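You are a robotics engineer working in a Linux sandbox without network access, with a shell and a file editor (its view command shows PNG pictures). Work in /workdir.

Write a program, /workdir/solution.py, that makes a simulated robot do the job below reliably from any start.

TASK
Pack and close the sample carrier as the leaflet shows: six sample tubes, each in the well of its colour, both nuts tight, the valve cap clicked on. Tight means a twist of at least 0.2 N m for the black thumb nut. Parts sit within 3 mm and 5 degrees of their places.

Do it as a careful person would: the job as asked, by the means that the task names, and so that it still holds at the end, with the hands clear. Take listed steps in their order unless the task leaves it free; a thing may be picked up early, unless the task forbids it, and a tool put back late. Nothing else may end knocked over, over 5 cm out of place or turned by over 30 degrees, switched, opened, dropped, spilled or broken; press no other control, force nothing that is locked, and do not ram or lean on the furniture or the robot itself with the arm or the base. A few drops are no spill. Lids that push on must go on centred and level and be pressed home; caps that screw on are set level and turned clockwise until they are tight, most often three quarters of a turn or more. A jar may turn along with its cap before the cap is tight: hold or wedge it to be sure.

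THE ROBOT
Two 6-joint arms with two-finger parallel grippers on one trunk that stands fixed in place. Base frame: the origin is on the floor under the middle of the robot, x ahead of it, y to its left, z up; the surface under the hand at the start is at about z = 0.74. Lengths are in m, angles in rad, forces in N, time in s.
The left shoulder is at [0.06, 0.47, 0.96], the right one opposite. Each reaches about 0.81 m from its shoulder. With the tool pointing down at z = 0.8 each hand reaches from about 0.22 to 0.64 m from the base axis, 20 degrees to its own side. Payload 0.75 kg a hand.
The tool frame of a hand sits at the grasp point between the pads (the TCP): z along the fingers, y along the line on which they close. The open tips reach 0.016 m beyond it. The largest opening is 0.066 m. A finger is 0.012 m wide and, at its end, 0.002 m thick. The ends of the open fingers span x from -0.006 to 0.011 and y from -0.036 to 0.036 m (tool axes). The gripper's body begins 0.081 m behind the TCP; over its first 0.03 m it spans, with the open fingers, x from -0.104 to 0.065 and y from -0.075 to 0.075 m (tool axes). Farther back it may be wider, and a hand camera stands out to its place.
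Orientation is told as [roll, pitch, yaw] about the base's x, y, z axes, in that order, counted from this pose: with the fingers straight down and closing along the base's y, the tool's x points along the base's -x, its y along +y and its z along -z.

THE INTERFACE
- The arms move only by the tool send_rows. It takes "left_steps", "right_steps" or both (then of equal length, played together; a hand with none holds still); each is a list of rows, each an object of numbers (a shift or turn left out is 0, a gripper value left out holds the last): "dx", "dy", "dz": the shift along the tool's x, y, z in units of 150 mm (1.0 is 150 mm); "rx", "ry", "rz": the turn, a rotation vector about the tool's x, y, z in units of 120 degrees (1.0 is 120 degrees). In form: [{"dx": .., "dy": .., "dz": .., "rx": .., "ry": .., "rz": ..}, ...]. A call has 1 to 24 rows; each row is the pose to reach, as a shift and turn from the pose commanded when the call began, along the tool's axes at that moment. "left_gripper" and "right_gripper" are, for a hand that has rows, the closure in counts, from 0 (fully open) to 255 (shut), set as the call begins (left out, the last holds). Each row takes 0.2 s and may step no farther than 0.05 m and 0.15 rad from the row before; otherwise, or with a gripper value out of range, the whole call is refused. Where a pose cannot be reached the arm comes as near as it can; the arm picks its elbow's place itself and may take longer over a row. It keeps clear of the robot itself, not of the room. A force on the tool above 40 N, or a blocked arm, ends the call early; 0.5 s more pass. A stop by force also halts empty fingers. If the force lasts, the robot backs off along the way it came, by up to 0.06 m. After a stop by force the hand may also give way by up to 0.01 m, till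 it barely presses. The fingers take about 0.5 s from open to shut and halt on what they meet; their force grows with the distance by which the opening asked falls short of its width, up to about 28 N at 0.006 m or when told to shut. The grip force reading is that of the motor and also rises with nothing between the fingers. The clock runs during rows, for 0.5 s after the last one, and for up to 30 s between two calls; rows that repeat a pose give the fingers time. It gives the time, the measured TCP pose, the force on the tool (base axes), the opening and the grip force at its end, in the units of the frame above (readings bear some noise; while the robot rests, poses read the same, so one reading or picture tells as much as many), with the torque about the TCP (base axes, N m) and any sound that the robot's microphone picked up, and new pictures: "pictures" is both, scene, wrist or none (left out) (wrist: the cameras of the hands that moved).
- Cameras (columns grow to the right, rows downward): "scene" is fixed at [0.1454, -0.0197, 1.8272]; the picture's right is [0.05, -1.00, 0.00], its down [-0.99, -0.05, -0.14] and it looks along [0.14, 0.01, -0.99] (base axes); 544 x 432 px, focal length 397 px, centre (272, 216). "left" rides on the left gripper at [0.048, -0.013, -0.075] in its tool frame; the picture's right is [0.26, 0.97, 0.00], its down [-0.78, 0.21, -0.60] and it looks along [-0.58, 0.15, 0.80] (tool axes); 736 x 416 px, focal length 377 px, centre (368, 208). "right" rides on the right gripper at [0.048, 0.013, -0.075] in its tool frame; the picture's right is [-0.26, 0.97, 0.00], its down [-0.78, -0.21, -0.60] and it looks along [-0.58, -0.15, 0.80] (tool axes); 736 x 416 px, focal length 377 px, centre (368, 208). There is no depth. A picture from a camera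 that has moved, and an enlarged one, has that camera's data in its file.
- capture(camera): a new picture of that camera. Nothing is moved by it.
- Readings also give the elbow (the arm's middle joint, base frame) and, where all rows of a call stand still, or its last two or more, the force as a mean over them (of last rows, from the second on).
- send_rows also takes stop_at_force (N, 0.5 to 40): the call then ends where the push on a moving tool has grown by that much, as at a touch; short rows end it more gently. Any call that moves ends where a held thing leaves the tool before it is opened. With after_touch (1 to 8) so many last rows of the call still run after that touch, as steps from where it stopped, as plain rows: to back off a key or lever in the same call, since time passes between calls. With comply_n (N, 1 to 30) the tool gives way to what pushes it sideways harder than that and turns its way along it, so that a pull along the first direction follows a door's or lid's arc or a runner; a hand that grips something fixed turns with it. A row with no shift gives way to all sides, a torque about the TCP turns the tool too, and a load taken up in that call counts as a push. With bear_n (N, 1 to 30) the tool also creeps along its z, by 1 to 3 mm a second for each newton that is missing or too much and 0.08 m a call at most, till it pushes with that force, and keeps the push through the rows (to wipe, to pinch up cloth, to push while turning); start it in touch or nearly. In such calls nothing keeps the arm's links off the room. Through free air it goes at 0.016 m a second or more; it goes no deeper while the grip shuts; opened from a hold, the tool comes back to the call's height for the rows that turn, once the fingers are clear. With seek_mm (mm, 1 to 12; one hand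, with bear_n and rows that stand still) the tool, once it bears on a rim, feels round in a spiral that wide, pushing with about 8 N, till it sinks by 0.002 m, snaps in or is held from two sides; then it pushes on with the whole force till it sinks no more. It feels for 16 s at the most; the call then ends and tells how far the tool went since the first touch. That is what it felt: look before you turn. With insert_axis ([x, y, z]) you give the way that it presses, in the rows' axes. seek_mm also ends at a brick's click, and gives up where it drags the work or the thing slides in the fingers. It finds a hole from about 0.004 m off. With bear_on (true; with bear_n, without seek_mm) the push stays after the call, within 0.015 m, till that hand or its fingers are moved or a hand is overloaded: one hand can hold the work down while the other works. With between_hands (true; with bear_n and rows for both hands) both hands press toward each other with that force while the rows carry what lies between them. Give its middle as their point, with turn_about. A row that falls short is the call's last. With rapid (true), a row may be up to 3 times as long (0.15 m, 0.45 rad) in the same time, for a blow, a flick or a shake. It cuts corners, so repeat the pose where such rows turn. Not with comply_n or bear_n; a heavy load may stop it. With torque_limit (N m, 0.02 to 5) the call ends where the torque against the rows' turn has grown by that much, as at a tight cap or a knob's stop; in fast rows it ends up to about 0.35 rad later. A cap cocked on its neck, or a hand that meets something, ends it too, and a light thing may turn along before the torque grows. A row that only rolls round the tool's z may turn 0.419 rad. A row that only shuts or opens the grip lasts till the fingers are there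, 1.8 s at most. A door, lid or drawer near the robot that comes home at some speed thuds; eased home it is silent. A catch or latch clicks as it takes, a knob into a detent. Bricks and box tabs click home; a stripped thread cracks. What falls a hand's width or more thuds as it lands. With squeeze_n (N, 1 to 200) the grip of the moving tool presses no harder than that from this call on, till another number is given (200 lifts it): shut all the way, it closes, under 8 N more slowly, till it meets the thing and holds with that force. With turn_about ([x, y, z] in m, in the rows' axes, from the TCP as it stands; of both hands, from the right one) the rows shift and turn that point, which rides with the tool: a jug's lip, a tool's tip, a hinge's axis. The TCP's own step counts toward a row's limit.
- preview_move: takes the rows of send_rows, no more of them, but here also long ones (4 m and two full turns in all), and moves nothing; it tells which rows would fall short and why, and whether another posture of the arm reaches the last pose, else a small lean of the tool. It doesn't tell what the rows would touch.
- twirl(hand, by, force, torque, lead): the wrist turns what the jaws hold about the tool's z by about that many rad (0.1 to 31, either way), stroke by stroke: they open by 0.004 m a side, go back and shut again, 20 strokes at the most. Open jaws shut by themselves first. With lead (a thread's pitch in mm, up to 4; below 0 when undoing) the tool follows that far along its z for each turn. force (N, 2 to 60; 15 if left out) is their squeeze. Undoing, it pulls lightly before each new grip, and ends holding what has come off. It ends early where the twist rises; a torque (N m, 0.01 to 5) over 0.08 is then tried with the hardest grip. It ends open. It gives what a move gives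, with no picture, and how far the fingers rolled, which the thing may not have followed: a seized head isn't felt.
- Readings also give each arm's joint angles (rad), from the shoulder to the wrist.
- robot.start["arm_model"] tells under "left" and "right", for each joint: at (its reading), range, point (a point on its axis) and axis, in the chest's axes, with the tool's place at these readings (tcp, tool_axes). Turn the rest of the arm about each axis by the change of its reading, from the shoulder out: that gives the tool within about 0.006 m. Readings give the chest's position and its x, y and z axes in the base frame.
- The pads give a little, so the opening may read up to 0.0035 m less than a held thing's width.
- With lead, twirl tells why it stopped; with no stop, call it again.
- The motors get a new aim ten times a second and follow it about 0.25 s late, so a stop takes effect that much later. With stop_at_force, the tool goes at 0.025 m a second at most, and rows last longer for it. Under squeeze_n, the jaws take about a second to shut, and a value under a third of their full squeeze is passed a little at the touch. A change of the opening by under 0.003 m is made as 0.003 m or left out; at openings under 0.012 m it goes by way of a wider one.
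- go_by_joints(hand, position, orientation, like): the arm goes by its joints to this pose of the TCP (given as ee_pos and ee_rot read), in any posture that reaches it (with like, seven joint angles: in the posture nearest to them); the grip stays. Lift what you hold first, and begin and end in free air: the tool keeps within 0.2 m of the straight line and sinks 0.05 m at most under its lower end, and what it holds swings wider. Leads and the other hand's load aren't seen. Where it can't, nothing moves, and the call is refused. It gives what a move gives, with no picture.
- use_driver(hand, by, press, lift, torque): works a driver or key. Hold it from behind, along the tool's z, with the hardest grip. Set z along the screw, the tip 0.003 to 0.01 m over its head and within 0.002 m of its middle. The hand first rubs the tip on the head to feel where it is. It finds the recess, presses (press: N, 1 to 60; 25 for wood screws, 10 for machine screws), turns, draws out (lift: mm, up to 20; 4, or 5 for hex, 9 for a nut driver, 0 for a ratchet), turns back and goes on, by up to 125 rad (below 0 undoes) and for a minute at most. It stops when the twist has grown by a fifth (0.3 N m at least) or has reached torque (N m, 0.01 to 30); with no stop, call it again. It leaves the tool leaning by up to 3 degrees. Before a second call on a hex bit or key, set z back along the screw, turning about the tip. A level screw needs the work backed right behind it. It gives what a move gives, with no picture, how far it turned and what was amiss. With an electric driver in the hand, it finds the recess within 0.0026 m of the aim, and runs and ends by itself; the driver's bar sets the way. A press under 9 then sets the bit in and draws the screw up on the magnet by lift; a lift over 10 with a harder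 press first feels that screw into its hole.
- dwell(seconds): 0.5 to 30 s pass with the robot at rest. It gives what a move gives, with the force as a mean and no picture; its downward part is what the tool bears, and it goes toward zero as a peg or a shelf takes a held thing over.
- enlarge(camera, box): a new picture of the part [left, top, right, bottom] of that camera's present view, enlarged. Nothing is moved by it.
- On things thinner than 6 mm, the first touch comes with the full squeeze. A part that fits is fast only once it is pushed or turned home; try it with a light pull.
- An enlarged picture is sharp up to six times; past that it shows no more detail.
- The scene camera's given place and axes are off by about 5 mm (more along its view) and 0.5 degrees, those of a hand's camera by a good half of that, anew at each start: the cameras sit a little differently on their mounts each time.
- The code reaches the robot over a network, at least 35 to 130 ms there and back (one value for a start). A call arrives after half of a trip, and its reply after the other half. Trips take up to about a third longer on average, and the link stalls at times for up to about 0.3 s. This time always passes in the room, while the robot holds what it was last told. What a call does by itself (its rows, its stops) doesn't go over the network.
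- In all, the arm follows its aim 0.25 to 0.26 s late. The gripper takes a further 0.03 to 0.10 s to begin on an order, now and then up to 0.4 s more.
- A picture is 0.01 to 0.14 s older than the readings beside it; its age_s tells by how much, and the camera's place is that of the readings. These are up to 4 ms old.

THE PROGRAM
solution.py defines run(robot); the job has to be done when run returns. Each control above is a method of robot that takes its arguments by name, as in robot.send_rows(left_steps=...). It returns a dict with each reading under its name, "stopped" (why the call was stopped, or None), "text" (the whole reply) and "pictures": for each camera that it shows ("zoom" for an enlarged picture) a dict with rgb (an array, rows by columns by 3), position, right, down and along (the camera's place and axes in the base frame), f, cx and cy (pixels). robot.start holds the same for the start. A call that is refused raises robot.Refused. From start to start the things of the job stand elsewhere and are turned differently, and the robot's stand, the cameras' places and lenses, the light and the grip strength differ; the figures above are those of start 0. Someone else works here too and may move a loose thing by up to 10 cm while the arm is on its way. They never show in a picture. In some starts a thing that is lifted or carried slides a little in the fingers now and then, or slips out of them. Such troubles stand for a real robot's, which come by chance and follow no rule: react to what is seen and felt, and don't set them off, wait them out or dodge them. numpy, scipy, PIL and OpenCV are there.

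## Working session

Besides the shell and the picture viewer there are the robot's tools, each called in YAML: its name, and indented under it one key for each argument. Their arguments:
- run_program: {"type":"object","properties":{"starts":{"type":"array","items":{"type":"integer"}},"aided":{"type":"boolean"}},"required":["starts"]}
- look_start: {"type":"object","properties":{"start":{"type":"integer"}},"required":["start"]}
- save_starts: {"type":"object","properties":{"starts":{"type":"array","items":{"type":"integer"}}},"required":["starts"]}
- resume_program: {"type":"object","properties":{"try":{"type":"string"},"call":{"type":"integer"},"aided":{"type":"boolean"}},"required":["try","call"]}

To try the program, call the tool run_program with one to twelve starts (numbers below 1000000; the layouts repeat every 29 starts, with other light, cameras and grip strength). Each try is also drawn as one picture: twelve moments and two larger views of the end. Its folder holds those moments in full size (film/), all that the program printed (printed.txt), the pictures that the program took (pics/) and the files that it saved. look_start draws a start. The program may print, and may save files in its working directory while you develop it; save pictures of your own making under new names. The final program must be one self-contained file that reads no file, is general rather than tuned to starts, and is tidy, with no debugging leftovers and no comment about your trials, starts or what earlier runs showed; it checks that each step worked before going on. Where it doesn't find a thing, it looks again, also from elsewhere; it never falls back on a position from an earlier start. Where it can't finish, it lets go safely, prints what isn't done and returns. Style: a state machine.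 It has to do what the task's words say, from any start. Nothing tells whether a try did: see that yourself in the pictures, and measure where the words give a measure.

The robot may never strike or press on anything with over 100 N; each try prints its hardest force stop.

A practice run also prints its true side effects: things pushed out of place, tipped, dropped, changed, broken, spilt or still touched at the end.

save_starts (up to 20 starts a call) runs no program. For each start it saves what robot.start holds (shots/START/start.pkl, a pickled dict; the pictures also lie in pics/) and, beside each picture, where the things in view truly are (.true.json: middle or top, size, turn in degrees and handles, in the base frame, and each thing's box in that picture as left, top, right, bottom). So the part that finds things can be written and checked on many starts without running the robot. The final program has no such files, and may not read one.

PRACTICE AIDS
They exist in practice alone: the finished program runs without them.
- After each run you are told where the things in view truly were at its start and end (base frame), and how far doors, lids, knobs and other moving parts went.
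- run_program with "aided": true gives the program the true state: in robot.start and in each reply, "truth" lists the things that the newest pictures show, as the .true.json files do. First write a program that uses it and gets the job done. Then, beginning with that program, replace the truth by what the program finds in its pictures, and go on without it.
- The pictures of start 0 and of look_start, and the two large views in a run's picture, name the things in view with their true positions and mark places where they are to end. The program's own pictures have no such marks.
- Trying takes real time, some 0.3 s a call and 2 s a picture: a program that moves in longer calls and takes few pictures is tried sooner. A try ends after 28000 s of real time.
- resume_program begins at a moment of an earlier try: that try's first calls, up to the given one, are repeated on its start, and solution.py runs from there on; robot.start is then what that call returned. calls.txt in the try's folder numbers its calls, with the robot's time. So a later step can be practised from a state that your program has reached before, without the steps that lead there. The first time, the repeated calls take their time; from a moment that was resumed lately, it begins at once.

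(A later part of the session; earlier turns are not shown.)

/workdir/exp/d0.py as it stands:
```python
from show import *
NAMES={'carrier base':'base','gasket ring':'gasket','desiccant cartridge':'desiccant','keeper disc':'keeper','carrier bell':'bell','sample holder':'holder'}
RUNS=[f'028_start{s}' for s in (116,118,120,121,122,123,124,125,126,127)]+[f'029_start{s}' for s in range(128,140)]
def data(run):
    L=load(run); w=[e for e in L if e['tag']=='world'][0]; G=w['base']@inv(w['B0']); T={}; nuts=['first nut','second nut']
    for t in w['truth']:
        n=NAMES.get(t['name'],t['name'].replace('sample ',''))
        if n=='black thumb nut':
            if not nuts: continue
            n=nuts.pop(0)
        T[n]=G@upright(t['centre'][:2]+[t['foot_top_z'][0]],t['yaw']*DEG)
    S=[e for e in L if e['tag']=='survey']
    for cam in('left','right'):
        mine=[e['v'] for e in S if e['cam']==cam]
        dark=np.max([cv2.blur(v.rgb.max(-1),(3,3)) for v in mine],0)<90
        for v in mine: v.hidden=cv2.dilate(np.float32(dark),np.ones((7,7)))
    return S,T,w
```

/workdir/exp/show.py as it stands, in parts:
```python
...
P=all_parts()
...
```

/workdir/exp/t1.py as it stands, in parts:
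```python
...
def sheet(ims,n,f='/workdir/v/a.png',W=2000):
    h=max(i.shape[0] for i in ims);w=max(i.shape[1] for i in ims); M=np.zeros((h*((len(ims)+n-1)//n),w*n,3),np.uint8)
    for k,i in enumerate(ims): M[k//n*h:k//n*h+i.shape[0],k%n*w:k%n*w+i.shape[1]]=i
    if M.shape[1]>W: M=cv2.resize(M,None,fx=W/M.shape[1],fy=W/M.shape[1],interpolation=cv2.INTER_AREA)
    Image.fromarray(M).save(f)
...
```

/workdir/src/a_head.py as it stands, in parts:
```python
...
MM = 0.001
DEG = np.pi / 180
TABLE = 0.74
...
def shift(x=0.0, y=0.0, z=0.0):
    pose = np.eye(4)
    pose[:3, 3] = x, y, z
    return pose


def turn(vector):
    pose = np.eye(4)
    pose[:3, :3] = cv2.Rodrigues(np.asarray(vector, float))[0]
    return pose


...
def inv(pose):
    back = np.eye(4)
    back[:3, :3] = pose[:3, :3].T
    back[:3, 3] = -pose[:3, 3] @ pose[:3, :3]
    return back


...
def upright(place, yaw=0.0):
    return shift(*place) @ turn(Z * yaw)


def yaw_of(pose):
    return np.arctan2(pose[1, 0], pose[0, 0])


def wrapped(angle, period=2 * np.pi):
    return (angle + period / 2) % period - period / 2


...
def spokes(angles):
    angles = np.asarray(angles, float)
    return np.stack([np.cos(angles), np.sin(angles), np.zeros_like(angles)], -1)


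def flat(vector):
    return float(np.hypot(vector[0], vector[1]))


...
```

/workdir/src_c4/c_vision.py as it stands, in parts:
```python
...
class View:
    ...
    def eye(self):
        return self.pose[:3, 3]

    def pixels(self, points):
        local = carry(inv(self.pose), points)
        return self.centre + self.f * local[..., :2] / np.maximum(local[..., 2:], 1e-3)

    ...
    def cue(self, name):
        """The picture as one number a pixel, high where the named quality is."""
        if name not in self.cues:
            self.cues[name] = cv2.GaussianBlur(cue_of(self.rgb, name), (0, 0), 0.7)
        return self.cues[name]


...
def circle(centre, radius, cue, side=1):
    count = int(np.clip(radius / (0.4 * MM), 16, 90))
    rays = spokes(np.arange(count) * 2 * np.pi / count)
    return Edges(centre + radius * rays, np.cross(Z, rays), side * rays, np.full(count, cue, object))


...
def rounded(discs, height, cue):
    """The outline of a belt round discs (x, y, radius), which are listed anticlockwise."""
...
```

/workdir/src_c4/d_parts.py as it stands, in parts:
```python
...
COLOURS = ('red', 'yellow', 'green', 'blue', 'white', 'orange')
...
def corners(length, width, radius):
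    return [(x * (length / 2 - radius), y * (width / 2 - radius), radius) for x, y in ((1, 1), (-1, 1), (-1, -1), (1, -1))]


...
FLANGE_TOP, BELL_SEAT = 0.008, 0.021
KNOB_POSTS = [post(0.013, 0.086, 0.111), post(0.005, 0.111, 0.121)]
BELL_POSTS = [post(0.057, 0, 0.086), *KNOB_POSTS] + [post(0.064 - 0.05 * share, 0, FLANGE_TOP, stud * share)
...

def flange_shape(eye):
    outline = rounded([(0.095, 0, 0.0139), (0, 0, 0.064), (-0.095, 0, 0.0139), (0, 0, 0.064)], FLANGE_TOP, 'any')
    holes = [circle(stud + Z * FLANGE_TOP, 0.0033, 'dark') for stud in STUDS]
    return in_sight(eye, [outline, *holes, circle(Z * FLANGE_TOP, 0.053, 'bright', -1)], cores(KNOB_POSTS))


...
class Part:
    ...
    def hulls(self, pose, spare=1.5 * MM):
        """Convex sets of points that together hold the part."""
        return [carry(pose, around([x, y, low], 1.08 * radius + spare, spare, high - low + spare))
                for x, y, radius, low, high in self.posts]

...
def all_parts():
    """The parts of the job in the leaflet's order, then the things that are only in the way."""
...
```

View /workdir/v/a.png

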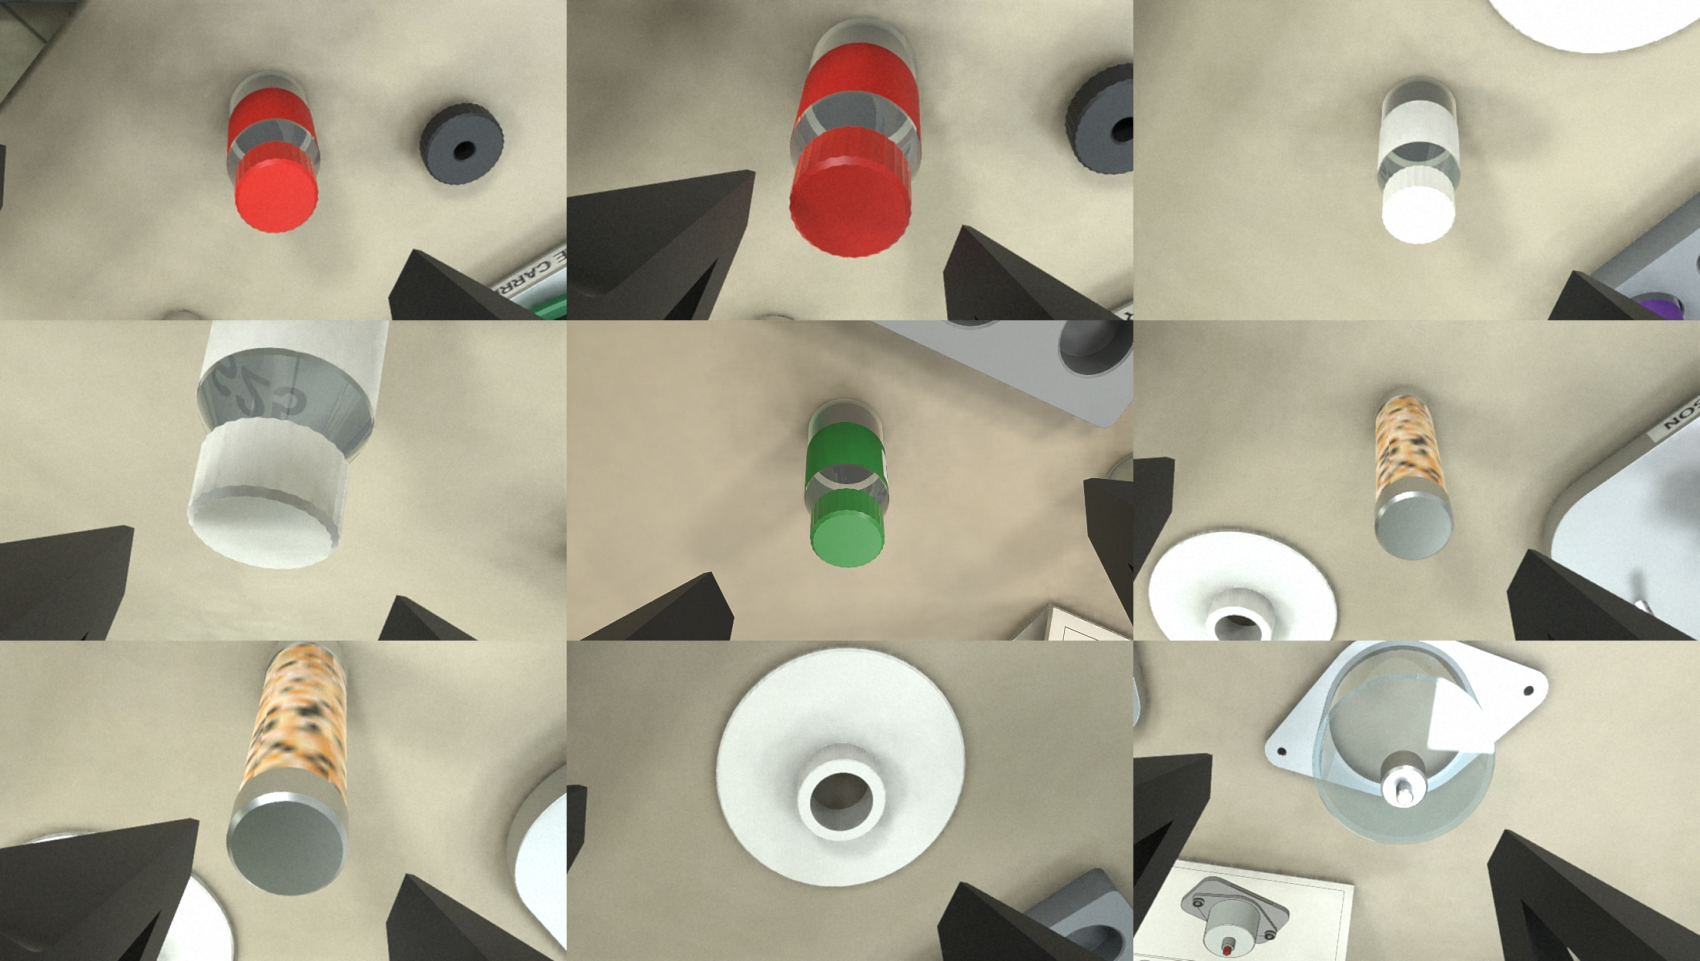

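```bash
cd /workdir && cat > src/h_find.py <<'EOF'


# ---------------------------------------------------------------- finding the parts on the table

PALETTE = dict(table=(200, 188, 160), grey=(190, 189, 181), beads=(195, 160, 115), red=(240, 90, 85),
               orange=(265, 160, 75), yellow=(265, 240, 105), green=(105, 165, 110), blue=(100, 140, 220),
               purple=(150, 105, 190))
TINTS = (*PALETTE, 'white', 'dark')
UNSEEN = len(TINTS)


def chroma(rgb):
    rgb = np.asarray(rgb, np.float32) + 3
    return rgb / rgb.sum(-1, keepdims=True)


def mark_tints(views):
    """Names the colour of each pixel in one camera's views, with the table as the measure of light and cast."""
    fingers = np.max([view.cue('bright') for view in views], 0)
    fingers = cv2.dilate(np.uint8(fingers < 0.45 * np.percentile(fingers, 75)), np.ones((7, 7))) > 0
    samples = np.array([view.rgb[~fingers][::23] for view in views])
    table = np.median(samples.reshape(-1, 3), 0)
    palette = chroma(list(PALETTE.values()))
    for view, colours in zip(views, samples):
        apart = np.linalg.norm(chroma(colours) - chroma(table), axis=1)
        smooth = view.cue('any')
        rgb = smooth * np.float32(PALETTE['table'] / np.median(colours[apart <= np.percentile(apart, 30)], 0))
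        tints = (2 * chroma(rgb) @ palette.T - np.square(palette).sum(1)).argmax(-1)
        level = rgb.max(-1)
        tints[(tints == TINTS.index('grey')) & (level > 215) | (smooth.min(-1) > 235)] = TINTS.index('white')
        tints[(tints <= TINTS.index('grey')) & (level < 110) | (level < 45)] = TINTS.index('dark')
        tints[fingers] = UNSEEN
        view.hidden, view.tints = np.float32(fingers), np.uint8(tints)
EOF
cd exp && cat > d2.py <<'EOF'
from d0 import *
exec(open('/workdir/src/h_find.py').read())
SHOW=np.uint8([(120,110,80),(170,170,170),(200,120,160),(255,0,0),(255,140,0),(255,255,0),(0,200,0),(0,80,255),(160,0,255),(255,255,255),(40,40,40),(0,60,60)])
ims=[]
for run,ks in (('029_start132',(1,11)),('029_start136',(3,12)),('028_start120',(2,12)),('029_start135',(0,10))):
    S,T,w=data(run)
    for cam in('left','right'): mark_tints([e['v'] for e in S if e['cam']==cam])
    for k in ks: ims+=[S[k]['v'].rgb.astype(np.uint8),SHOW[S[k]['v'].tints]]
sheet(ims,4,W=2000)
EOF
python3 d2.py
```

```text
(no output)
```

View /workdir/v/a.png

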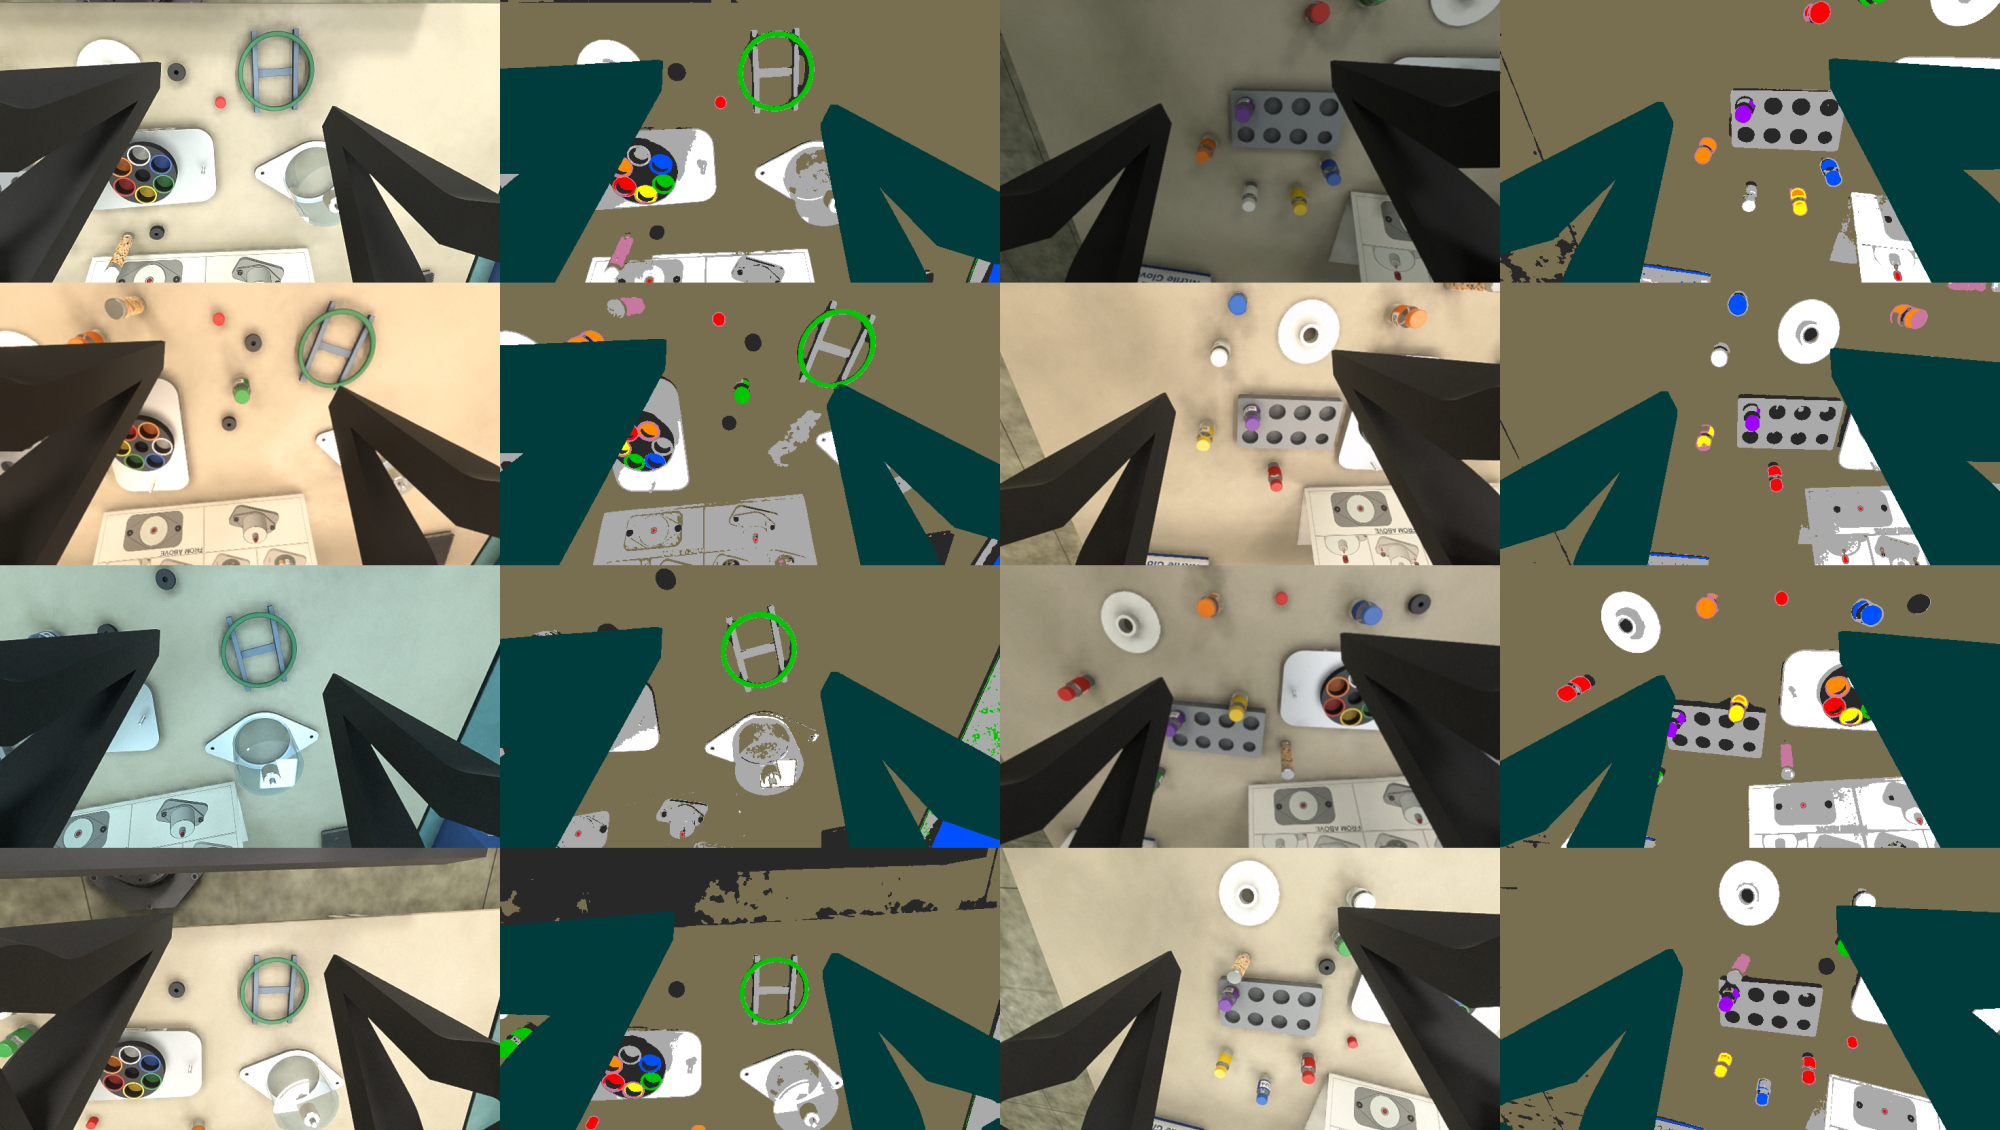

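```bash
cd /workdir && cat >> src/h_find.py <<'EOF'


def ring(*radii, at=(0, 0)):
    return np.concatenate([at + radius * MM * spokes(np.arange(1 + 3 * radius) * 2 * np.pi / (1 + 3 * radius))[:, :2]
                           for radius in radii])


def strip(start, end, *sides):
    return np.array([(x, y) for x in np.arange(start, end + 1) for y in sides]) * MM


def belt(discs, *margins):
    return np.concatenate([rounded(np.array(discs) + [0, 0, margin * MM], 0, '').points[:, :2] for margin in margins])


def tube_postures(colour):
    paint = 'white grey' if colour == 'white' else 'orange beads' if colour == 'orange' else colour
    standing = [(60, ring(0, 3, 6, 8), paint), (30, ring(0, 4, 8, 10), paint), (56, ring(0, 4, 8), colour),
                (60, ring(17), 'not ' + paint), (0, ring(26), 'not white ' + paint)]
    lying = [(14, strip(20, 38, -8, 0, 8), paint), (14, strip(53, 60, -6, 0, 6), paint), (14, strip(20, 60, 0), colour),
             (14, strip(0, 12, -6, 0, 6), 'not ' + paint), (14, strip(68, 74, -6, 0, 6), 'not ' + paint),
             (14, strip(15, 62, -19, 19), 'not ' + paint)]
    return [(np.eye(4), [0], standing), (shift(z=0.0137) @ turn(Y * 90 * DEG), range(0, 360, 10), lying)]


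def all_postures():
    """How each part may lie: its pose, the turns to try, and marks (height in mm, places, their tints)."""
    metal, level = 'white grey', np.eye(4)
    plate, rack = corners(0.228, 0.136, 0.03), corners(0.18, 0.1, 0.008)
    nut = [(12, ring(5, 8, 10), 'dark'), (12, ring(18), 'not dark'), (0, ring(22), 'table')]
    return {
        'base': [(level, range(0, 180, 5), [
            (33, ring(10, 30, 40, 48), 'not table white'), (33, ring(19, 51), 'not table white grey dark'),
            (15, belt(plate, -6), metal), (15, ring(10, 20, at=(0.085, 0)), metal),
            (15, ring(10, 20, at=(-0.085, 0)), metal), (5, belt(plate, 10), 'table')])],
        'bell': [(level, range(0, 180, 4), [
            (8, belt(FLANGE, -5), metal), (8, ring(8, at=(0.09, 0)), metal), (8, ring(8, at=(-0.09, 0)), metal),
            (4, belt(FLANGE, 7), 'table'), (105, ring(0, 5, 10), metal + ' dark'), (0, ring(15, 30), 'not dark')])],
        'holder': [(level, range(0, 180, 5), [
            (18, belt(rack, -4), 'grey'), (18, strip(-80, 80, -22, 22), 'grey dark'), (5, belt(rack, 10), 'table')])],
        'keeper': [(level, [0], [(3, ring(26, 34, 43), metal), (3, ring(34, 43), 'white'), (0, ring(53, 57), 'table')])],
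        'gasket': [(level, [0], [(13, ring(55, 56, 57), 'green'), (13, ring(47, 66), 'not green')])],
        **{f'{colour} tube': tube_postures(colour) for colour in ('purple', *COLOURS) if colour != 'white'},
        'desiccant': [
            (level, [0], [(25, ring(0, 4, 7), 'beads orange'), (50, ring(0, 4, 7), 'beads orange grey white'),
                          (82, ring(0, 4, 8), 'not beads orange'), (82, ring(0, 4, 8), 'not table'),
                          (50, ring(17), 'not beads orange')]),
            (shift(z=0.0105) @ turn(Y * 90 * DEG), range(0, 180, 10), [
                (11, strip(14, 40, -6, 0, 6), 'beads orange'), (11, strip(44, 70, -6, 0, 6), 'beads orange'),
                (11, np.r_[strip(-6, 6, 0), strip(78, 90, 0)], 'not beads orange'), (11, strip(0, 84, -17, 17), 'table')])],
        'white tube': tube_postures('white'),
        'first nut': [(level, [0], nut)],
        'second nut': [(level, [0], nut)],
        'valve cap': [(level, [0], [(11, ring(0, 3, 5), 'red'), (11, ring(14), 'not red'), (0, ring(18), 'table')])]}


class Survey:
    """Views of the table from above, in which the parts are sought by their colours."""
    STEP, CORNER, SIZE = 0.003, np.array([0.15, -0.55]), (215, 430)

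    def __init__(self, views):
        self.views = views
        self.tints = [view.tints.copy() for view in views]

    def counts(self, height, names):
        """For each place at that height, how many views show one of those tints, and how many show it at all."""
        named = np.isin(TINTS, names.split()) != names.startswith('not')
        tally = np.zeros((256, 2), np.float32)
        tally[:UNSEEN] = np.c_[named, np.ones(UNSEEN)]
        plane = np.array([[0, self.STEP, self.CORNER[0]], [self.STEP, 0, self.CORNER[1]], [0, 0, TABLE + height], [0, 0, 1]])
        total = 0
        for view, tints in zip(self.views, self.tints):
            lens = np.c_[view.f * np.eye(3, 2), [*view.centre, 1]]
            total += tally[cv2.warpPerspective(tints, lens @ inv(view.pose)[:3] @ plane, self.SIZE[::-1],
                                               flags=cv2.INTER_NEAREST | cv2.WARP_INVERSE_MAP, borderValue=UNSEEN)]
        return total

    def shares(self, counts, places):
        """The share of views that agree with a mark, for every place of its part; little seen counts for little."""
        cells = np.round(places / self.STEP).astype(int)
        reach = abs(cells).max()
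        kernel = np.zeros((2 * reach + 1,) * 2, np.float32)
        np.add.at(kernel, tuple((cells + reach).T), 1 / len(cells))
        sums = np.maximum(cv2.filter2D(counts, -1, kernel, borderType=cv2.BORDER_CONSTANT), 0)
        return (sums[..., 0] + 0.1) / (sums[..., 1] + 0.35)

    def find(self, postures, ruled_out=()):
        """The best score of any posture, and the pose that has it."""
        found = []
        for posture, yaws, marks in postures:
            counts = [self.counts(height * MM, names) for height, _, names in marks]
            for yaw in np.array(yaws) * DEG:
                shares = [self.shares(count, places @ turn(Z * yaw)[:2, :2].T) for count, (_, places, _) in zip(counts, marks)]
                scores = np.sqrt(np.min(shares, 0) * np.mean(shares, 0))
                for place in ruled_out:
                    cv2.circle(scores, np.int32((place[:2] - self.CORNER) / self.STEP)[::-1].tolist(), 5, 0, -1)
                cell = np.unravel_index(scores.argmax(), self.SIZE)
                found.append((scores[cell], upright([*self.CORNER + self.STEP * np.array(cell), TABLE], yaw) @ posture))
        return max(found, key=by_score)

    def account_for(self, part):
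        """Blanks a part that is known, so that it is not taken for another."""
        for view, tints in zip(self.views, self.tints):
            for hull in part.hulls(part.pose, 2 * MM):
                cv2.fillConvexPoly(tints, cv2.convexHull(np.int32(view.pixels(hull))), UNSEEN)
EOF
python3 - <<'EOF'
s=open('/workdir/src/d_parts.py').read()
s=s.replace('''def flange_shape(eye):
    outline = rounded([(0.095, 0, 0.0139), (0, 0, 0.064), (-0.095, 0, 0.0139), (0, 0, 0.064)], FLANGE_TOP, 'any')
''','''def flange_shape(eye):
    outline = rounded(FLANGE, FLANGE_TOP, 'any')
''').replace('''KNOB_POSTS = [''','''FLANGE = [(0.095, 0, 0.0139), (0, 0, 0.064), (-0.095, 0, 0.0139), (0, 0, 0.064)]
KNOB_POSTS = [''',1)
open('/workdir/src/d_parts.py','w').write(s)
EOF
cd exp && cat > d3.py <<'EOF'
from d0 import *
exec(open('/workdir/src/h_find.py').read())
PO=all_postures()
runs=[r for r in RUNS if r[-3:] in sys.argv[1:]] or RUNS
stat={}
for run in runs:
    S,T,w=data(run); t0=time.time()
    for cam in('left','right'): mark_tints([e['v'] for e in S if e['cam']==cam])
    sv=Survey([e['v'] for e in S]); P=all_parts(); out=[]
    for n,po in PO.items():
        sc,p=sv.find(po); P[n].pose=p
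        tr=[T[k] for k in T if k==n or 'nut' in k and 'nut' in n]
        d=min([flat(p[:3,3]-t[:3,3]) for t in tr] or [0])*1000
        yaw=wrapped(yaw_of(p)-yaw_of(tr[0]),np.pi)/DEG if n in('base','bell','holder') and tr else 0
        s2=sv.find(po,[p[:3,3]+.012*r for r in np.r_[spokes(np.arange(6)),[0*Z]]]+([p[:3,3]+.036*r for r in spokes(np.arange(12)*.52)] if len(po)>1 or P[n].radius>.04 else []))[0] if n not in('base','holder','bell','first nut') else 0
        stat.setdefault(n,[]).append((sc,s2,d,abs(yaw)))
        if d>7 or abs(yaw)>4 or sc-s2<.12 or sc<.5 or p[2,2]<.5: out.append('%s %.2f/%.2f d%.0f y%.0f%s'%(n,sc,s2,d,yaw,' LYING'*int(p[2,2]<.5)))
        if n!='holder': sv.account_for(P[n])
    print(run[-3:],'%.0fs'%(time.time()-t0),'; '.join(out))
for n,a in stat.items(): a=np.array(a); print(n,'score',np.percentile(a[:,0],[0,10,50]),'second',np.percentile(a[:,1],[50,90,100]),'d',np.percentile(a[:,2],[50,90,100]),'yaw',a[:,3].max().round(1))
EOF
time python3 d3.py
```

```text
116 24s purple tube 0.78/0.69 d53 y0 LYING; red tube 0.67/0.67 d58 y0 LYING; green tube 0.69/0.63 d3 y0; orange tube 0.62/0.56 d2 y0
118 24s base 0.55/0.00 d2 y6; yellow tube 0.74/0.66 d8 y0; blue tube 0.76/0.73 d54 y0 LYING; orange tube 0.79/0.75 d3 y0; white tube 0.72/0.64 d6 y0
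120 23s bell 0.69/0.00 d423 y-19; purple tube 0.74/0.65 d60 y0 LYING; red tube 0.76/0.67 d9 y0; yellow tube 0.74/0.64 d6 y0; green tube 0.80/0.67 d8 y0; orange tube 0.82/0.76 d2 y0
121 24s purple tube 0.75/0.66 d12 y0; red tube 0.78/0.73 d7 y0; yellow tube 0.78/0.64 d8 y0; green tube 0.68/0.65 d84 y0 LYING; blue tube 0.67/0.59 d12 y0; orange tube 0.82/0.73 d1 y0; desiccant 0.80/0.73 d3 y0
122 24s base 0.50/0.00 d18 y11; orange tube 0.66/0.64 d50 y0 LYING
123 23s purple tube 0.79/0.62 d8 y0; red tube 0.72/0.49 d7 y0; yellow tube 0.70/0.59 d9 y0; green tube 0.82/0.79 d52 y0 LYING; blue tube 0.67/0.58 d5 y0
124 23s purple tube 0.80/0.68 d55 y0 LYING; red tube 0.66/0.66 d64 y0 LYING; yellow tube 0.57/0.55 d83 y0 LYING; green tube 0.70/0.67 d2 y0; blue tube 0.64/0.55 d58 y0 LYING; orange tube 0.73/0.71 d55 y0 LYING; white tube 0.67/0.57 d3 y0
125 22s bell 0.77/0.00 d8 y-8; purple tube 0.77/0.66 d5 y0; yellow tube 0.64/0.55 d1 y0; green tube 0.76/0.76 d53 y0 LYING; blue tube 0.70/0.58 d2 y0; white tube 0.61/0.61 d435 y0 LYING
126 23s base 0.55/0.00 d17 y18; keeper 0.93/0.81 d1 y0; red tube 0.70/0.67 d56 y0 LYING; white tube 0.85/0.83 d493 y0 LYING
127 24s base 0.52/0.00 d18 y14; purple tube 0.86/0.73 d57 y0 LYING; red tube 0.78/0.68 d7 y0; green tube 0.83/0.78 d5 y0; blue tube 0.77/0.74 d52 y0 LYING; orange tube 0.82/0.79 d3 y0; desiccant 0.53/0.45 d6 y0; white tube 0.64/0.63 d386 y0 LYING
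128 23s red tube 0.68/0.56 d7 y0; yellow tube 0.82/0.73 d3 y0; green tube 0.65/0.61 d65 y0 LYING; blue tube 0.77/0.64 d58 y0 LYING; orange tube 0.83/0.80 d0 y0
129 23s red tube 0.61/0.56 d76 y0 LYING; yellow tube 0.68/0.65 d5 y0; green tube 0.68/0.61 d3 y0; blue tube 0.69/0.61 d9 y0; orange tube 0.68/0.66 d4 y0; desiccant 0.63/0.63 d13 y0
130 23s base 0.53/0.00 d15 y11; purple tube 0.73/0.58 d9 y0; red tube 0.76/0.76 d61 y0 LYING; green tube 0.79/0.74 d6 y0; orange tube 0.71/0.61 d5 y0; white tube 0.86/0.85 d505 y0 LYING; valve cap 0.94/0.84 d2 y0
131 22s purple tube 0.72/0.66 d10 y0; red tube 0.80/0.69 d50 y0 LYING; orange tube 0.78/0.76 d4 y0; desiccant 0.80/0.56 d7 y0
132 22s yellow tube 0.65/0.64 d75 y0 LYING; blue tube 0.75/0.73 d8 y0; orange tube 0.84/0.82 d2 y0
133 22s purple tube 0.77/0.68 d55 y0 LYING; red tube 0.69/0.69 d66 y0 LYING; green tube 0.70/0.66 d4 y0; blue tube 0.79/0.73 d7 y0; orange tube 0.81/0.73 d7 y0; desiccant 0.59/0.47 d5 y0; white tube 0.54/0.54 d353 y0 LYING
134 23s red tube 0.69/0.62 d54 y0 LYING; yellow tube 0.54/0.54 d4 y0; green tube 0.76/0.74 d7 y0
135 23s base 0.54/0.00 d18 y-14; bell 0.79/0.00 d90 y0; purple tube 0.73/0.65 d9 y0; red tube 0.72/0.70 d9 y0; yellow tube 0.73/0.66 d12 y0; green tube 0.77/0.71 d5 y0; blue tube 0.62/0.51 d12 y0 LYING; orange tube 0.75/0.71 d52 y0 LYING; white tube 0.78/0.77 d7 y0
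136 22s base 0.49/0.00 d4 y1; purple tube 0.73/0.66 d10 y0; red tube 0.76/0.70 d8 y0; yellow tube 0.65/0.55 d54 y0 LYING; orange tube 0.57/0.56 d43 y0 LYING
137 22s base 0.55/0.00 d24 y18; red tube 0.63/0.62 d4 y0; yellow tube 0.53/0.48 d4 y0; orange tube 0.84/0.83 d5 y0; desiccant 0.67/0.64 d183 y0; white tube 0.82/0.71 d6 y0
138 23s purple tube 0.73/0.59 d12 y0; red tube 0.63/0.54 d6 y0; blue tube 0.70/0.68 d9 y0; white tube 0.58/0.56 d501 y0 LYING
139 24s red tube 0.71/0.69 d31 y0 LYING; blue tube 0.75/0.74 d56 y0 LYING
base score [0.49 0.52 0.54] second [0. 0. 0.] d [ 2.42 17.69 24.41] yaw 18.5
bell score [0.69 0.78 0.81] second [0. 0. 0.] d [  3.04   7.67 423.19] yaw 18.9
holder score [0.79 0.87 0.91] second [0. 0. 0.] d [3.16 4.18 6.08] yaw 1.9
keeper score [0.92 0.93 0.94] second [0.53 0.76 0.81] d [1.84 2.61 3.79] yaw 0.0
gasket score [0.9  0.92 0.93] second [0.4  0.4  0.42] d [1.3  2.99 4.56] yaw 0.0
purple tube score [0.72 0.73 0.77] second [0.65 0.68 0.73] d [ 8.39 54.97 59.62] yaw 0.0
red tube score [0.61 0.64 0.72] second [0.66 0.7  0.76] d [ 8.35 64.02 75.51] yaw 0.0
yellow tube score [0.53 0.58 0.74] second [0.57 0.66 0.73] d [ 4.51 49.8  83.32] yaw 0.0
green tube score [0.65 0.68 0.77] second [0.62 0.76 0.79] d [ 4.75 53.26 84.11] yaw 0.0
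blue tube score [0.6  0.64 0.75] second [0.59 0.73 0.74] d [ 6.94 56.19 57.98] yaw 0.0
orange tube score [0.57 0.66 0.76] second [0.68 0.8  0.83] d [ 3.64 49.11 54.88] yaw 0.0
desiccant score [0.53 0.64 0.8 ] second [0.56 0.65 0.73] d [  2.8    6.97 182.97] yaw 0.0
white tube score [0.54 0.61 0.81] second [0.65 0.77 0.85] d [  4.52 486.89 504.53] yaw 0.0
first nut score [0.88 0.91 0.93] second [0. 0. 0.] d [1.12 2.5  4.13] yaw 0.0
second nut score [0.87 0.88 0.91] second [0.67 0.7  0.72] d [1.61 2.77 3.72] yaw 0.0
valve cap score [0.87 0.89 0.91] second [0.46 0.7  0.84] d [1.33 2.18 2.99] yaw 0.0
real	8m33.292s
user	8m32.750s
sys	0m0.584s
```

```bash
cd /workdir && python3 - <<'EOF'
s=open('src/h_find.py').read()
s=s[:s.index('def tube_postures')]+'''def tube_marks(colour):
    paint = dict(white='white grey', orange='orange beads').get(colour, colour)
    return [(60, ring(4, 8, 10), paint, 1), (28, ring(5, 10, 12), paint, 0.7), (56, ring(0, 4, 8), colour, 0.6),
            (60, ring(19), 'not ' + paint, 0.6), (0, ring(28), 'not white ' + colour, 0.65)]


def all_marks():
    """What shows each standing part: heights in mm, places, their tints, and the share of these that is enough."""
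    metal, plate, rack = 'white grey', corners(0.228, 0.136, 0.03), corners(0.18, 0.1, 0.008)
    nut = [(12, ring(5, 8, 10), 'dark', 1), (12, ring(18), 'not dark', 1), (0, ring(22), 'table', 0.7)]
    return {
        'base': [(33, ring(10, 30, 40, 48), 'not table white', 1), (33, ring(20, 35, 50), 'not table white grey dark', 0.2),
                 (15, belt(plate, -6), metal, 1), (15, ring(10, 20, at=(0.085, 0)), metal, 1),
                 (15, ring(10, 20, at=(-0.085, 0)), metal, 1), (5, belt(plate, 10), 'table', 0.9)],
        'holder': [(18, belt(rack, -4), 'grey', 0.9), (18, strip(-80, 80, -22, 22), 'grey dark', 0.9),
                   (5, belt(rack, 10), 'table', 0.9)],
        'keeper': [(3, ring(26, 34, 43), metal, 1), (3, ring(34, 43), 'white', 0.8), (0, ring(53, 57), 'table', 1)],
        'bell': [(8, belt(FLANGE, -5), metal, 1), (8, ring(8, at=(0.09, 0)), metal, 0.8), (8, ring(8, at=(-0.09, 0)), metal, 0.8),
                 (4, belt(FLANGE, 7), 'table', 0.8), (105, ring(0, 5, 10), metal + ' dark', 0.7)],
        'gasket': [(13, ring(55, 56, 57), 'green', 1), (13, ring(47, 66), 'not green', 1)],
        **{f'{colour} tube': tube_marks(colour) for colour in ('purple', *COLOURS) if colour != 'white'},
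        'desiccant': [(25, ring(0, 4, 8), 'beads orange', 0.7), (55, ring(0, 4, 8), 'beads orange', 0.6),
                      (82, ring(0, 4, 8), 'not beads orange', 1), (82, ring(0, 4, 8), 'not table', 0.6),
                      (50, ring(19), 'not beads orange', 0.7)],
        'white tube': tube_marks('white'),
        'first nut': nut,
        'second nut': nut,
        'valve cap': [(11, ring(0, 3, 5), 'red', 1), (11, ring(14), 'not red', 1), (0, ring(18), 'table', 0.7)]}


class Survey:
    """Views of the table from above, in which the parts are sought by their colours."""
    CORNER, SPAN = np.array([0.15, -0.55]), np.array([0.65, 1.3])

    def __init__(self, views):
        self.views = views
        self.tints = [view.tints.copy() for view in views]

    def counts(self, height, names, step):
        """For each place at that height, how many views show one of those tints, and how many show it at all."""
        plane = np.array([[0, step, self.CORNER[0]], [step, 0, self.CORNER[1]], [0, 0, TABLE + height], [0, 0, 1]])
        wanted = np.zeros(256, np.uint8)
        wanted[:UNSEEN] = np.isin(TINTS, names.split()) != names.startswith('not')
        agree = seen = 0
        for view, tints in zip(self.views, self.tints):
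            lens = np.c_[view.f * np.eye(3, 2), [*view.centre, 1]]
            laid = cv2.warpPerspective(tints, lens @ inv(view.pose)[:3] @ plane, np.int32(self.SPAN / step)[::-1].tolist(),
                                       flags=cv2.INTER_NEAREST | cv2.WARP_INVERSE_MAP, borderValue=UNSEEN)
            agree, seen = agree + cv2.LUT(laid, wanted), seen + np.uint8(laid < UNSEEN)
        return np.dstack([agree, seen]).astype(np.float32)

    @staticmethod
    def shares(counts, cells):
        """The share of views that agree with a mark, for every place of its part; little seen counts for little."""
        cells = np.round(cells).astype(int)
        reach = abs(cells).max()
        kernel = np.zeros((2 * reach + 1,) * 2, np.float32)
        np.add.at(kernel, tuple((cells + reach).T), 1 / len(cells))
        sums = np.maximum(cv2.filter2D(counts, -1, kernel, borderType=cv2.BORDER_CONSTANT), 0)
        return (sums[..., 0] + 0.08) / (sums[..., 1] + 0.3)

    def find(self, marks, yaws=(0,), step=0.0025, ruled_out=()):
        """The best score that the marks get anywhere, and the pose that gets it."""
        counts, found = [self.counts(height * MM, names, step) for height, _, names, _ in marks], []
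        for yaw in yaws:
            shares = np.array([self.shares(count, places @ turn(Z * yaw)[:2, :2].T / step) / enough
                               for count, (_, places, _, enough) in zip(counts, marks)])
            self.last = shares
            shares = np.minimum(shares, 1)
            scores = np.sqrt(shares.min(0) * shares.mean(0))
            for place in ruled_out:
                cv2.circle(scores, np.int32((place[:2] - self.CORNER) / step)[::-1].tolist(), int(0.02 / step), 0, -1)
            cell = np.unravel_index(scores.argmax(), scores.shape)
            found.append((scores[cell], upright([*self.CORNER + step * np.array(cell), TABLE], yaw)))
        return max(found, key=by_score)

'''+s[s.index('    def account_for'):]
open('src/h_find.py','w').write(s)
EOF
cd exp && cat > d3.py <<'EOF'
from d0 import *
from multiprocessing import Pool
cv2.setNumThreads(1)
exec(open('/workdir/src/h_find.py').read())
PO=all_marks()
runs=[r for r in RUNS if r[-3:] in sys.argv[1:]] or RUNS
def one(run):
    S,T,w=data(run); t0=time.time(); stat={}
    for cam in('left','right'): mark_tints([e['v'] for e in S if e['cam']==cam])
    sv=Survey([e['v'] for e in S]); P=all_parts(); out=[]
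    for n,po in PO.items():
        big=n in('base','bell','holder'); k=dict(yaws=np.arange(36)*5*DEG,step=.005) if big else {}
        sc,p=sv.find(po,**k); P[n].pose=p
        tr=[T[k] for k in T if k==n or 'nut' in k and 'nut' in n] or [p]; t=min(tr,key=lambda t:flat(p[:3,3]-t[:3,3]))
        d=flat(p[:3,3]-t[:3,3])*1000
        yaw=wrapped(yaw_of(p)-yaw_of(t),np.pi)/DEG if big else 0
        s2=sv.find(po,[yaw_of(t)*big],ruled_out=[p[:3,3]]+[p[:3,3]+.025*r for r in spokes(np.arange(6))]+([p[:3,3]+.05*r for r in spokes(np.arange(12)*.52)] if P[n].radius>.04 else []))[0]
        c=np.round((t[:2,3]-sv.CORNER)/.0025).astype(int); sh=sv.last[:,c[0],c[1]]*[m[3] for m in po]
        stat[n]=(sc,s2,d,abs(yaw),*sh)
        if d>7 or abs(yaw)>5 or (sc-s2<.15 and n!='first nut') or sc<.65: out.append('%s %.2f/%.2f d%.0f y%.0f %s'%(n,sc,s2,d,yaw,sh))
        if n!='holder': sv.account_for(P[n])
    if out: print(run[-3:],'%.0fs'%(time.time()-t0),'; '.join(out))
    return stat
R=Pool(2).map(one,runs)
for n in PO: a=np.array([r[n] for r in R]); print(n,'score',np.percentile(a[:,0],[0,50]),'2nd',np.percentile(a[:,1],[50,100]),'d',np.percentile(a[:,2],[50,100]),'yaw',a[:,3].max().round(1),'min',a[:,4:].min(0),'med',np.median(a[:,4:],0))
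EOF
export OMP_NUM_THREADS=1 OPENBLAS_NUM_THREADS=1; time python3 d3.py
```

```text
121 4s purple tube 0.85/0.41 d9 y0 [0.93 0.36 0.93 0.85 0.87]; blue tube 0.77/0.41 d8 y0 [0.92 0.37 0.97 0.96 0.89]
124 4s yellow tube 0.65/0.41 d12 y0 [0.66 0.18 0.6  0.88 0.91]; blue tube 0.71/0.47 d11 y0 [0.42 0.21 0.47 0.75 0.84]; white tube 0.79/0.74 d7 y0 [0.85 0.46 0.72 0.81 0.98]; valve cap 0.92/0.80 d2 y0 [0.91 0.9  0.88]
125 4s bell 0.86/0.70 d6 y7 [0.91 0.44 0.96 0.72 0.71]; white tube 0.78/0.76 d468 y0 [0.76 0.39 0.83 0.92 0.89]
133 4s desiccant 0.64/0.54 d7 y0 [0.29 0.08 0.94 0.92 0.93]; white tube 0.78/0.75 d429 y0 [0.82 0.28 0.84 0.88 0.9 ]
135 4s bell 0.91/0.72 d86 y-1 [0.35 0.01 0.02 0.62 0.02]; red tube 0.83/0.41 d7 y0 [0.9  0.48 0.95 0.91 0.91]; yellow tube 0.91/0.41 d8 y0 [0.69 0.56 0.84 0.87 0.89]; blue tube 0.61/0.41 d10 y0 [0.9  0.16 0.97 0.88 0.95]; orange tube 0.98/0.51 d7 y0 [0.94 0.78 0.37 0.78 0.9 ]; white tube 0.91/0.80 d3 y0 [0.92 0.59 0.92 0.87 0.84]
139 4s second nut 0.89/0.77 d1 y0 [0.93 0.85 0.91]
116 4s bell 0.90/0.76 d5 y-1 [0.95 0.97 0.91 0.67 0.95]; white tube 0.99/0.85 d2 y0 [0.94 0.69 0.93 0.86 0.92]
118 4s white tube 0.93/0.78 d3 y0 [0.96 0.61 0.91 0.8  0.88]
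120 4s bell 0.80/0.72 d430 y-20 [0.75 0.92 0.51 0.71 0.6 ]; green tube 0.90/0.53 d9 y0 [0.88 0.52 0.9  0.71 0.89]; white tube 0.96/0.92 d3 y0 [0.92 0.74 0.93 0.83 0.81]; second nut 0.93/0.80 d0 y0 [0.92 0.93 0.94]
127 4s holder 0.96/0.69 d7 y0 [0.94 0.94 0.74]; desiccant 0.60/0.55 d7 y0 [0.24 0.1  0.94 0.88 0.94]; white tube 0.92/0.79 d1 y0 [0.93 0.77 0.89 0.52 0.92]
129 4s red tube 0.62/0.45 d6 y0 [0.71 0.26 0.95 0.86 0.92]
130 4s purple tube 0.79/0.41 d8 y0 [0.91 0.36 0.97 0.96 0.86]; desiccant 0.98/0.54 d7 y0 [0.92 0.92 0.96 0.91 0.71]
131 4s purple tube 0.79/0.41 d7 y0 [0.95 0.38 0.97 0.95 0.87]; desiccant 0.98/0.79 d9 y0 [0.97 0.95 0.97 0.96 0.68]
136 4s holder 0.99/0.89 d2 y-0 [0.97 0.94 0.89]; purple tube 0.76/0.41 d7 y0 [0.95 0.33 0.97 0.96 0.88]; red tube 0.91/0.48 d8 y0 [0.78 0.51 0.97 0.89 0.94]; yellow tube 0.65/0.41 d3 y0 [0.43 0.38 0.58 0.92 0.88]
137 4s yellow tube 0.65/0.41 d8 y0 [0.89 0.31 0.95 0.89 0.92]; orange tube 0.98/0.44 d8 y0 [0.84 0.87 0.94 0.79 0.89]; desiccant 0.73/0.54 d7 y0 [0.34 0.13 0.95 0.95 0.91]
138 4s purple tube 0.80/0.41 d10 y0 [0.93 0.29 0.97 0.92 0.87]; white tube 0.84/0.79 d528 y0 [0.89 0.28 0.87 0.92 0.86]
base score [0.92 0.95] 2nd [0.47 0.57] d [2.45 4.55] yaw 2.8 min [0.91 0.44 0.9  0.93 0.95 0.8 ] med [0.96 0.51 0.95 0.97 0.97 0.95]
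holder score [0.84 0.99] 2nd [0.71 0.89] d [2.98 7.23] yaw 3.1 min [0.74 0.9  0.7 ] med [0.94 0.93 0.84]
keeper score [0.94 0.96] 2nd [0.59 0.67] d [1.76 4.29] yaw 0.0 min [0.92 0.91 0.93] med [0.95 0.94 0.95]
bell score [0.8  0.93] 2nd [0.69 0.78] d [  2.79 429.6 ] yaw 19.9 min [0.35 0.01 0.02 0.62 0.02] med [0.94 0.94 0.92 0.72 0.88]
gasket score [0.91 0.94] 2nd [0.39 0.44] d [1.36 3.5 ] yaw 0.0 min [0.76 0.92] med [0.94 0.94]
purple tube score [0.76 0.85] 2nd [0.41 0.41] d [4.66 9.5 ] yaw 0.0 min [0.78 0.29 0.86 0.85 0.8 ] med [0.95 0.46 0.97 0.94 0.86]
red tube score [0.62 0.87] 2nd [0.42 0.56] d [3.62 7.71] yaw 0.0 min [0.7  0.26 0.73 0.76 0.82] med [0.88 0.51 0.96 0.9  0.89]
yellow tube score [0.65 0.82] 2nd [0.41 0.41] d [ 3.49 11.91] yaw 0.0 min [0.43 0.18 0.58 0.82 0.82] med [0.91 0.47 0.94 0.9  0.87]
green tube score [0.7 0.9] 2nd [0.41 0.53] d [2.75 8.55] yaw 0.0 min [0.79 0.33 0.83 0.71 0.79] med [0.92 0.57 0.96 0.9  0.88]
blue tube score [0.61 0.89] 2nd [0.41 0.5 ] d [ 2.72 10.84] yaw 0.0 min [0.42 0.16 0.47 0.75 0.84] med [0.9  0.54 0.97 0.93 0.89]
orange tube score [0.76 0.98] 2nd [0.44 0.53] d [3.15 7.6 ] yaw 0.0 min [0.71 0.4  0.3  0.75 0.83] med [0.96 0.75 0.92 0.84 0.89]
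desiccant score [0.6  0.97] 2nd [0.54 0.79] d [4.63 8.51] yaw 0.0 min [0.24 0.08 0.83 0.53 0.68] med [0.94 0.59 0.95 0.92 0.79]
white tube score [0.78 0.96] 2nd [0.79 0.92] d [  2.43 527.61] yaw 0.0 min [0.76 0.28 0.72 0.52 0.81] med [0.92 0.69 0.93 0.86 0.89]
first nut score [0.93 0.95] 2nd [0.94 0.97] d [1.76 6.08] yaw 0.0 min [0.86 0.83 0.88] med [0.96 0.93 0.94]
second nut score [0.89 0.94] 2nd [0.72 0.8 ] d [2.47 4.59] yaw 0.0 min [0.89 0.8  0.87] med [0.94 0.9  0.93]
valve cap score [0.91 0.96] 2nd [0.44 0.8 ] d [1.99 3.87] yaw 0.0 min [0.86 0.84 0.85] med [0.95 0.94 0.91]
real	0m56.345s
user	1m42.155s
sys	0m1.143s
```

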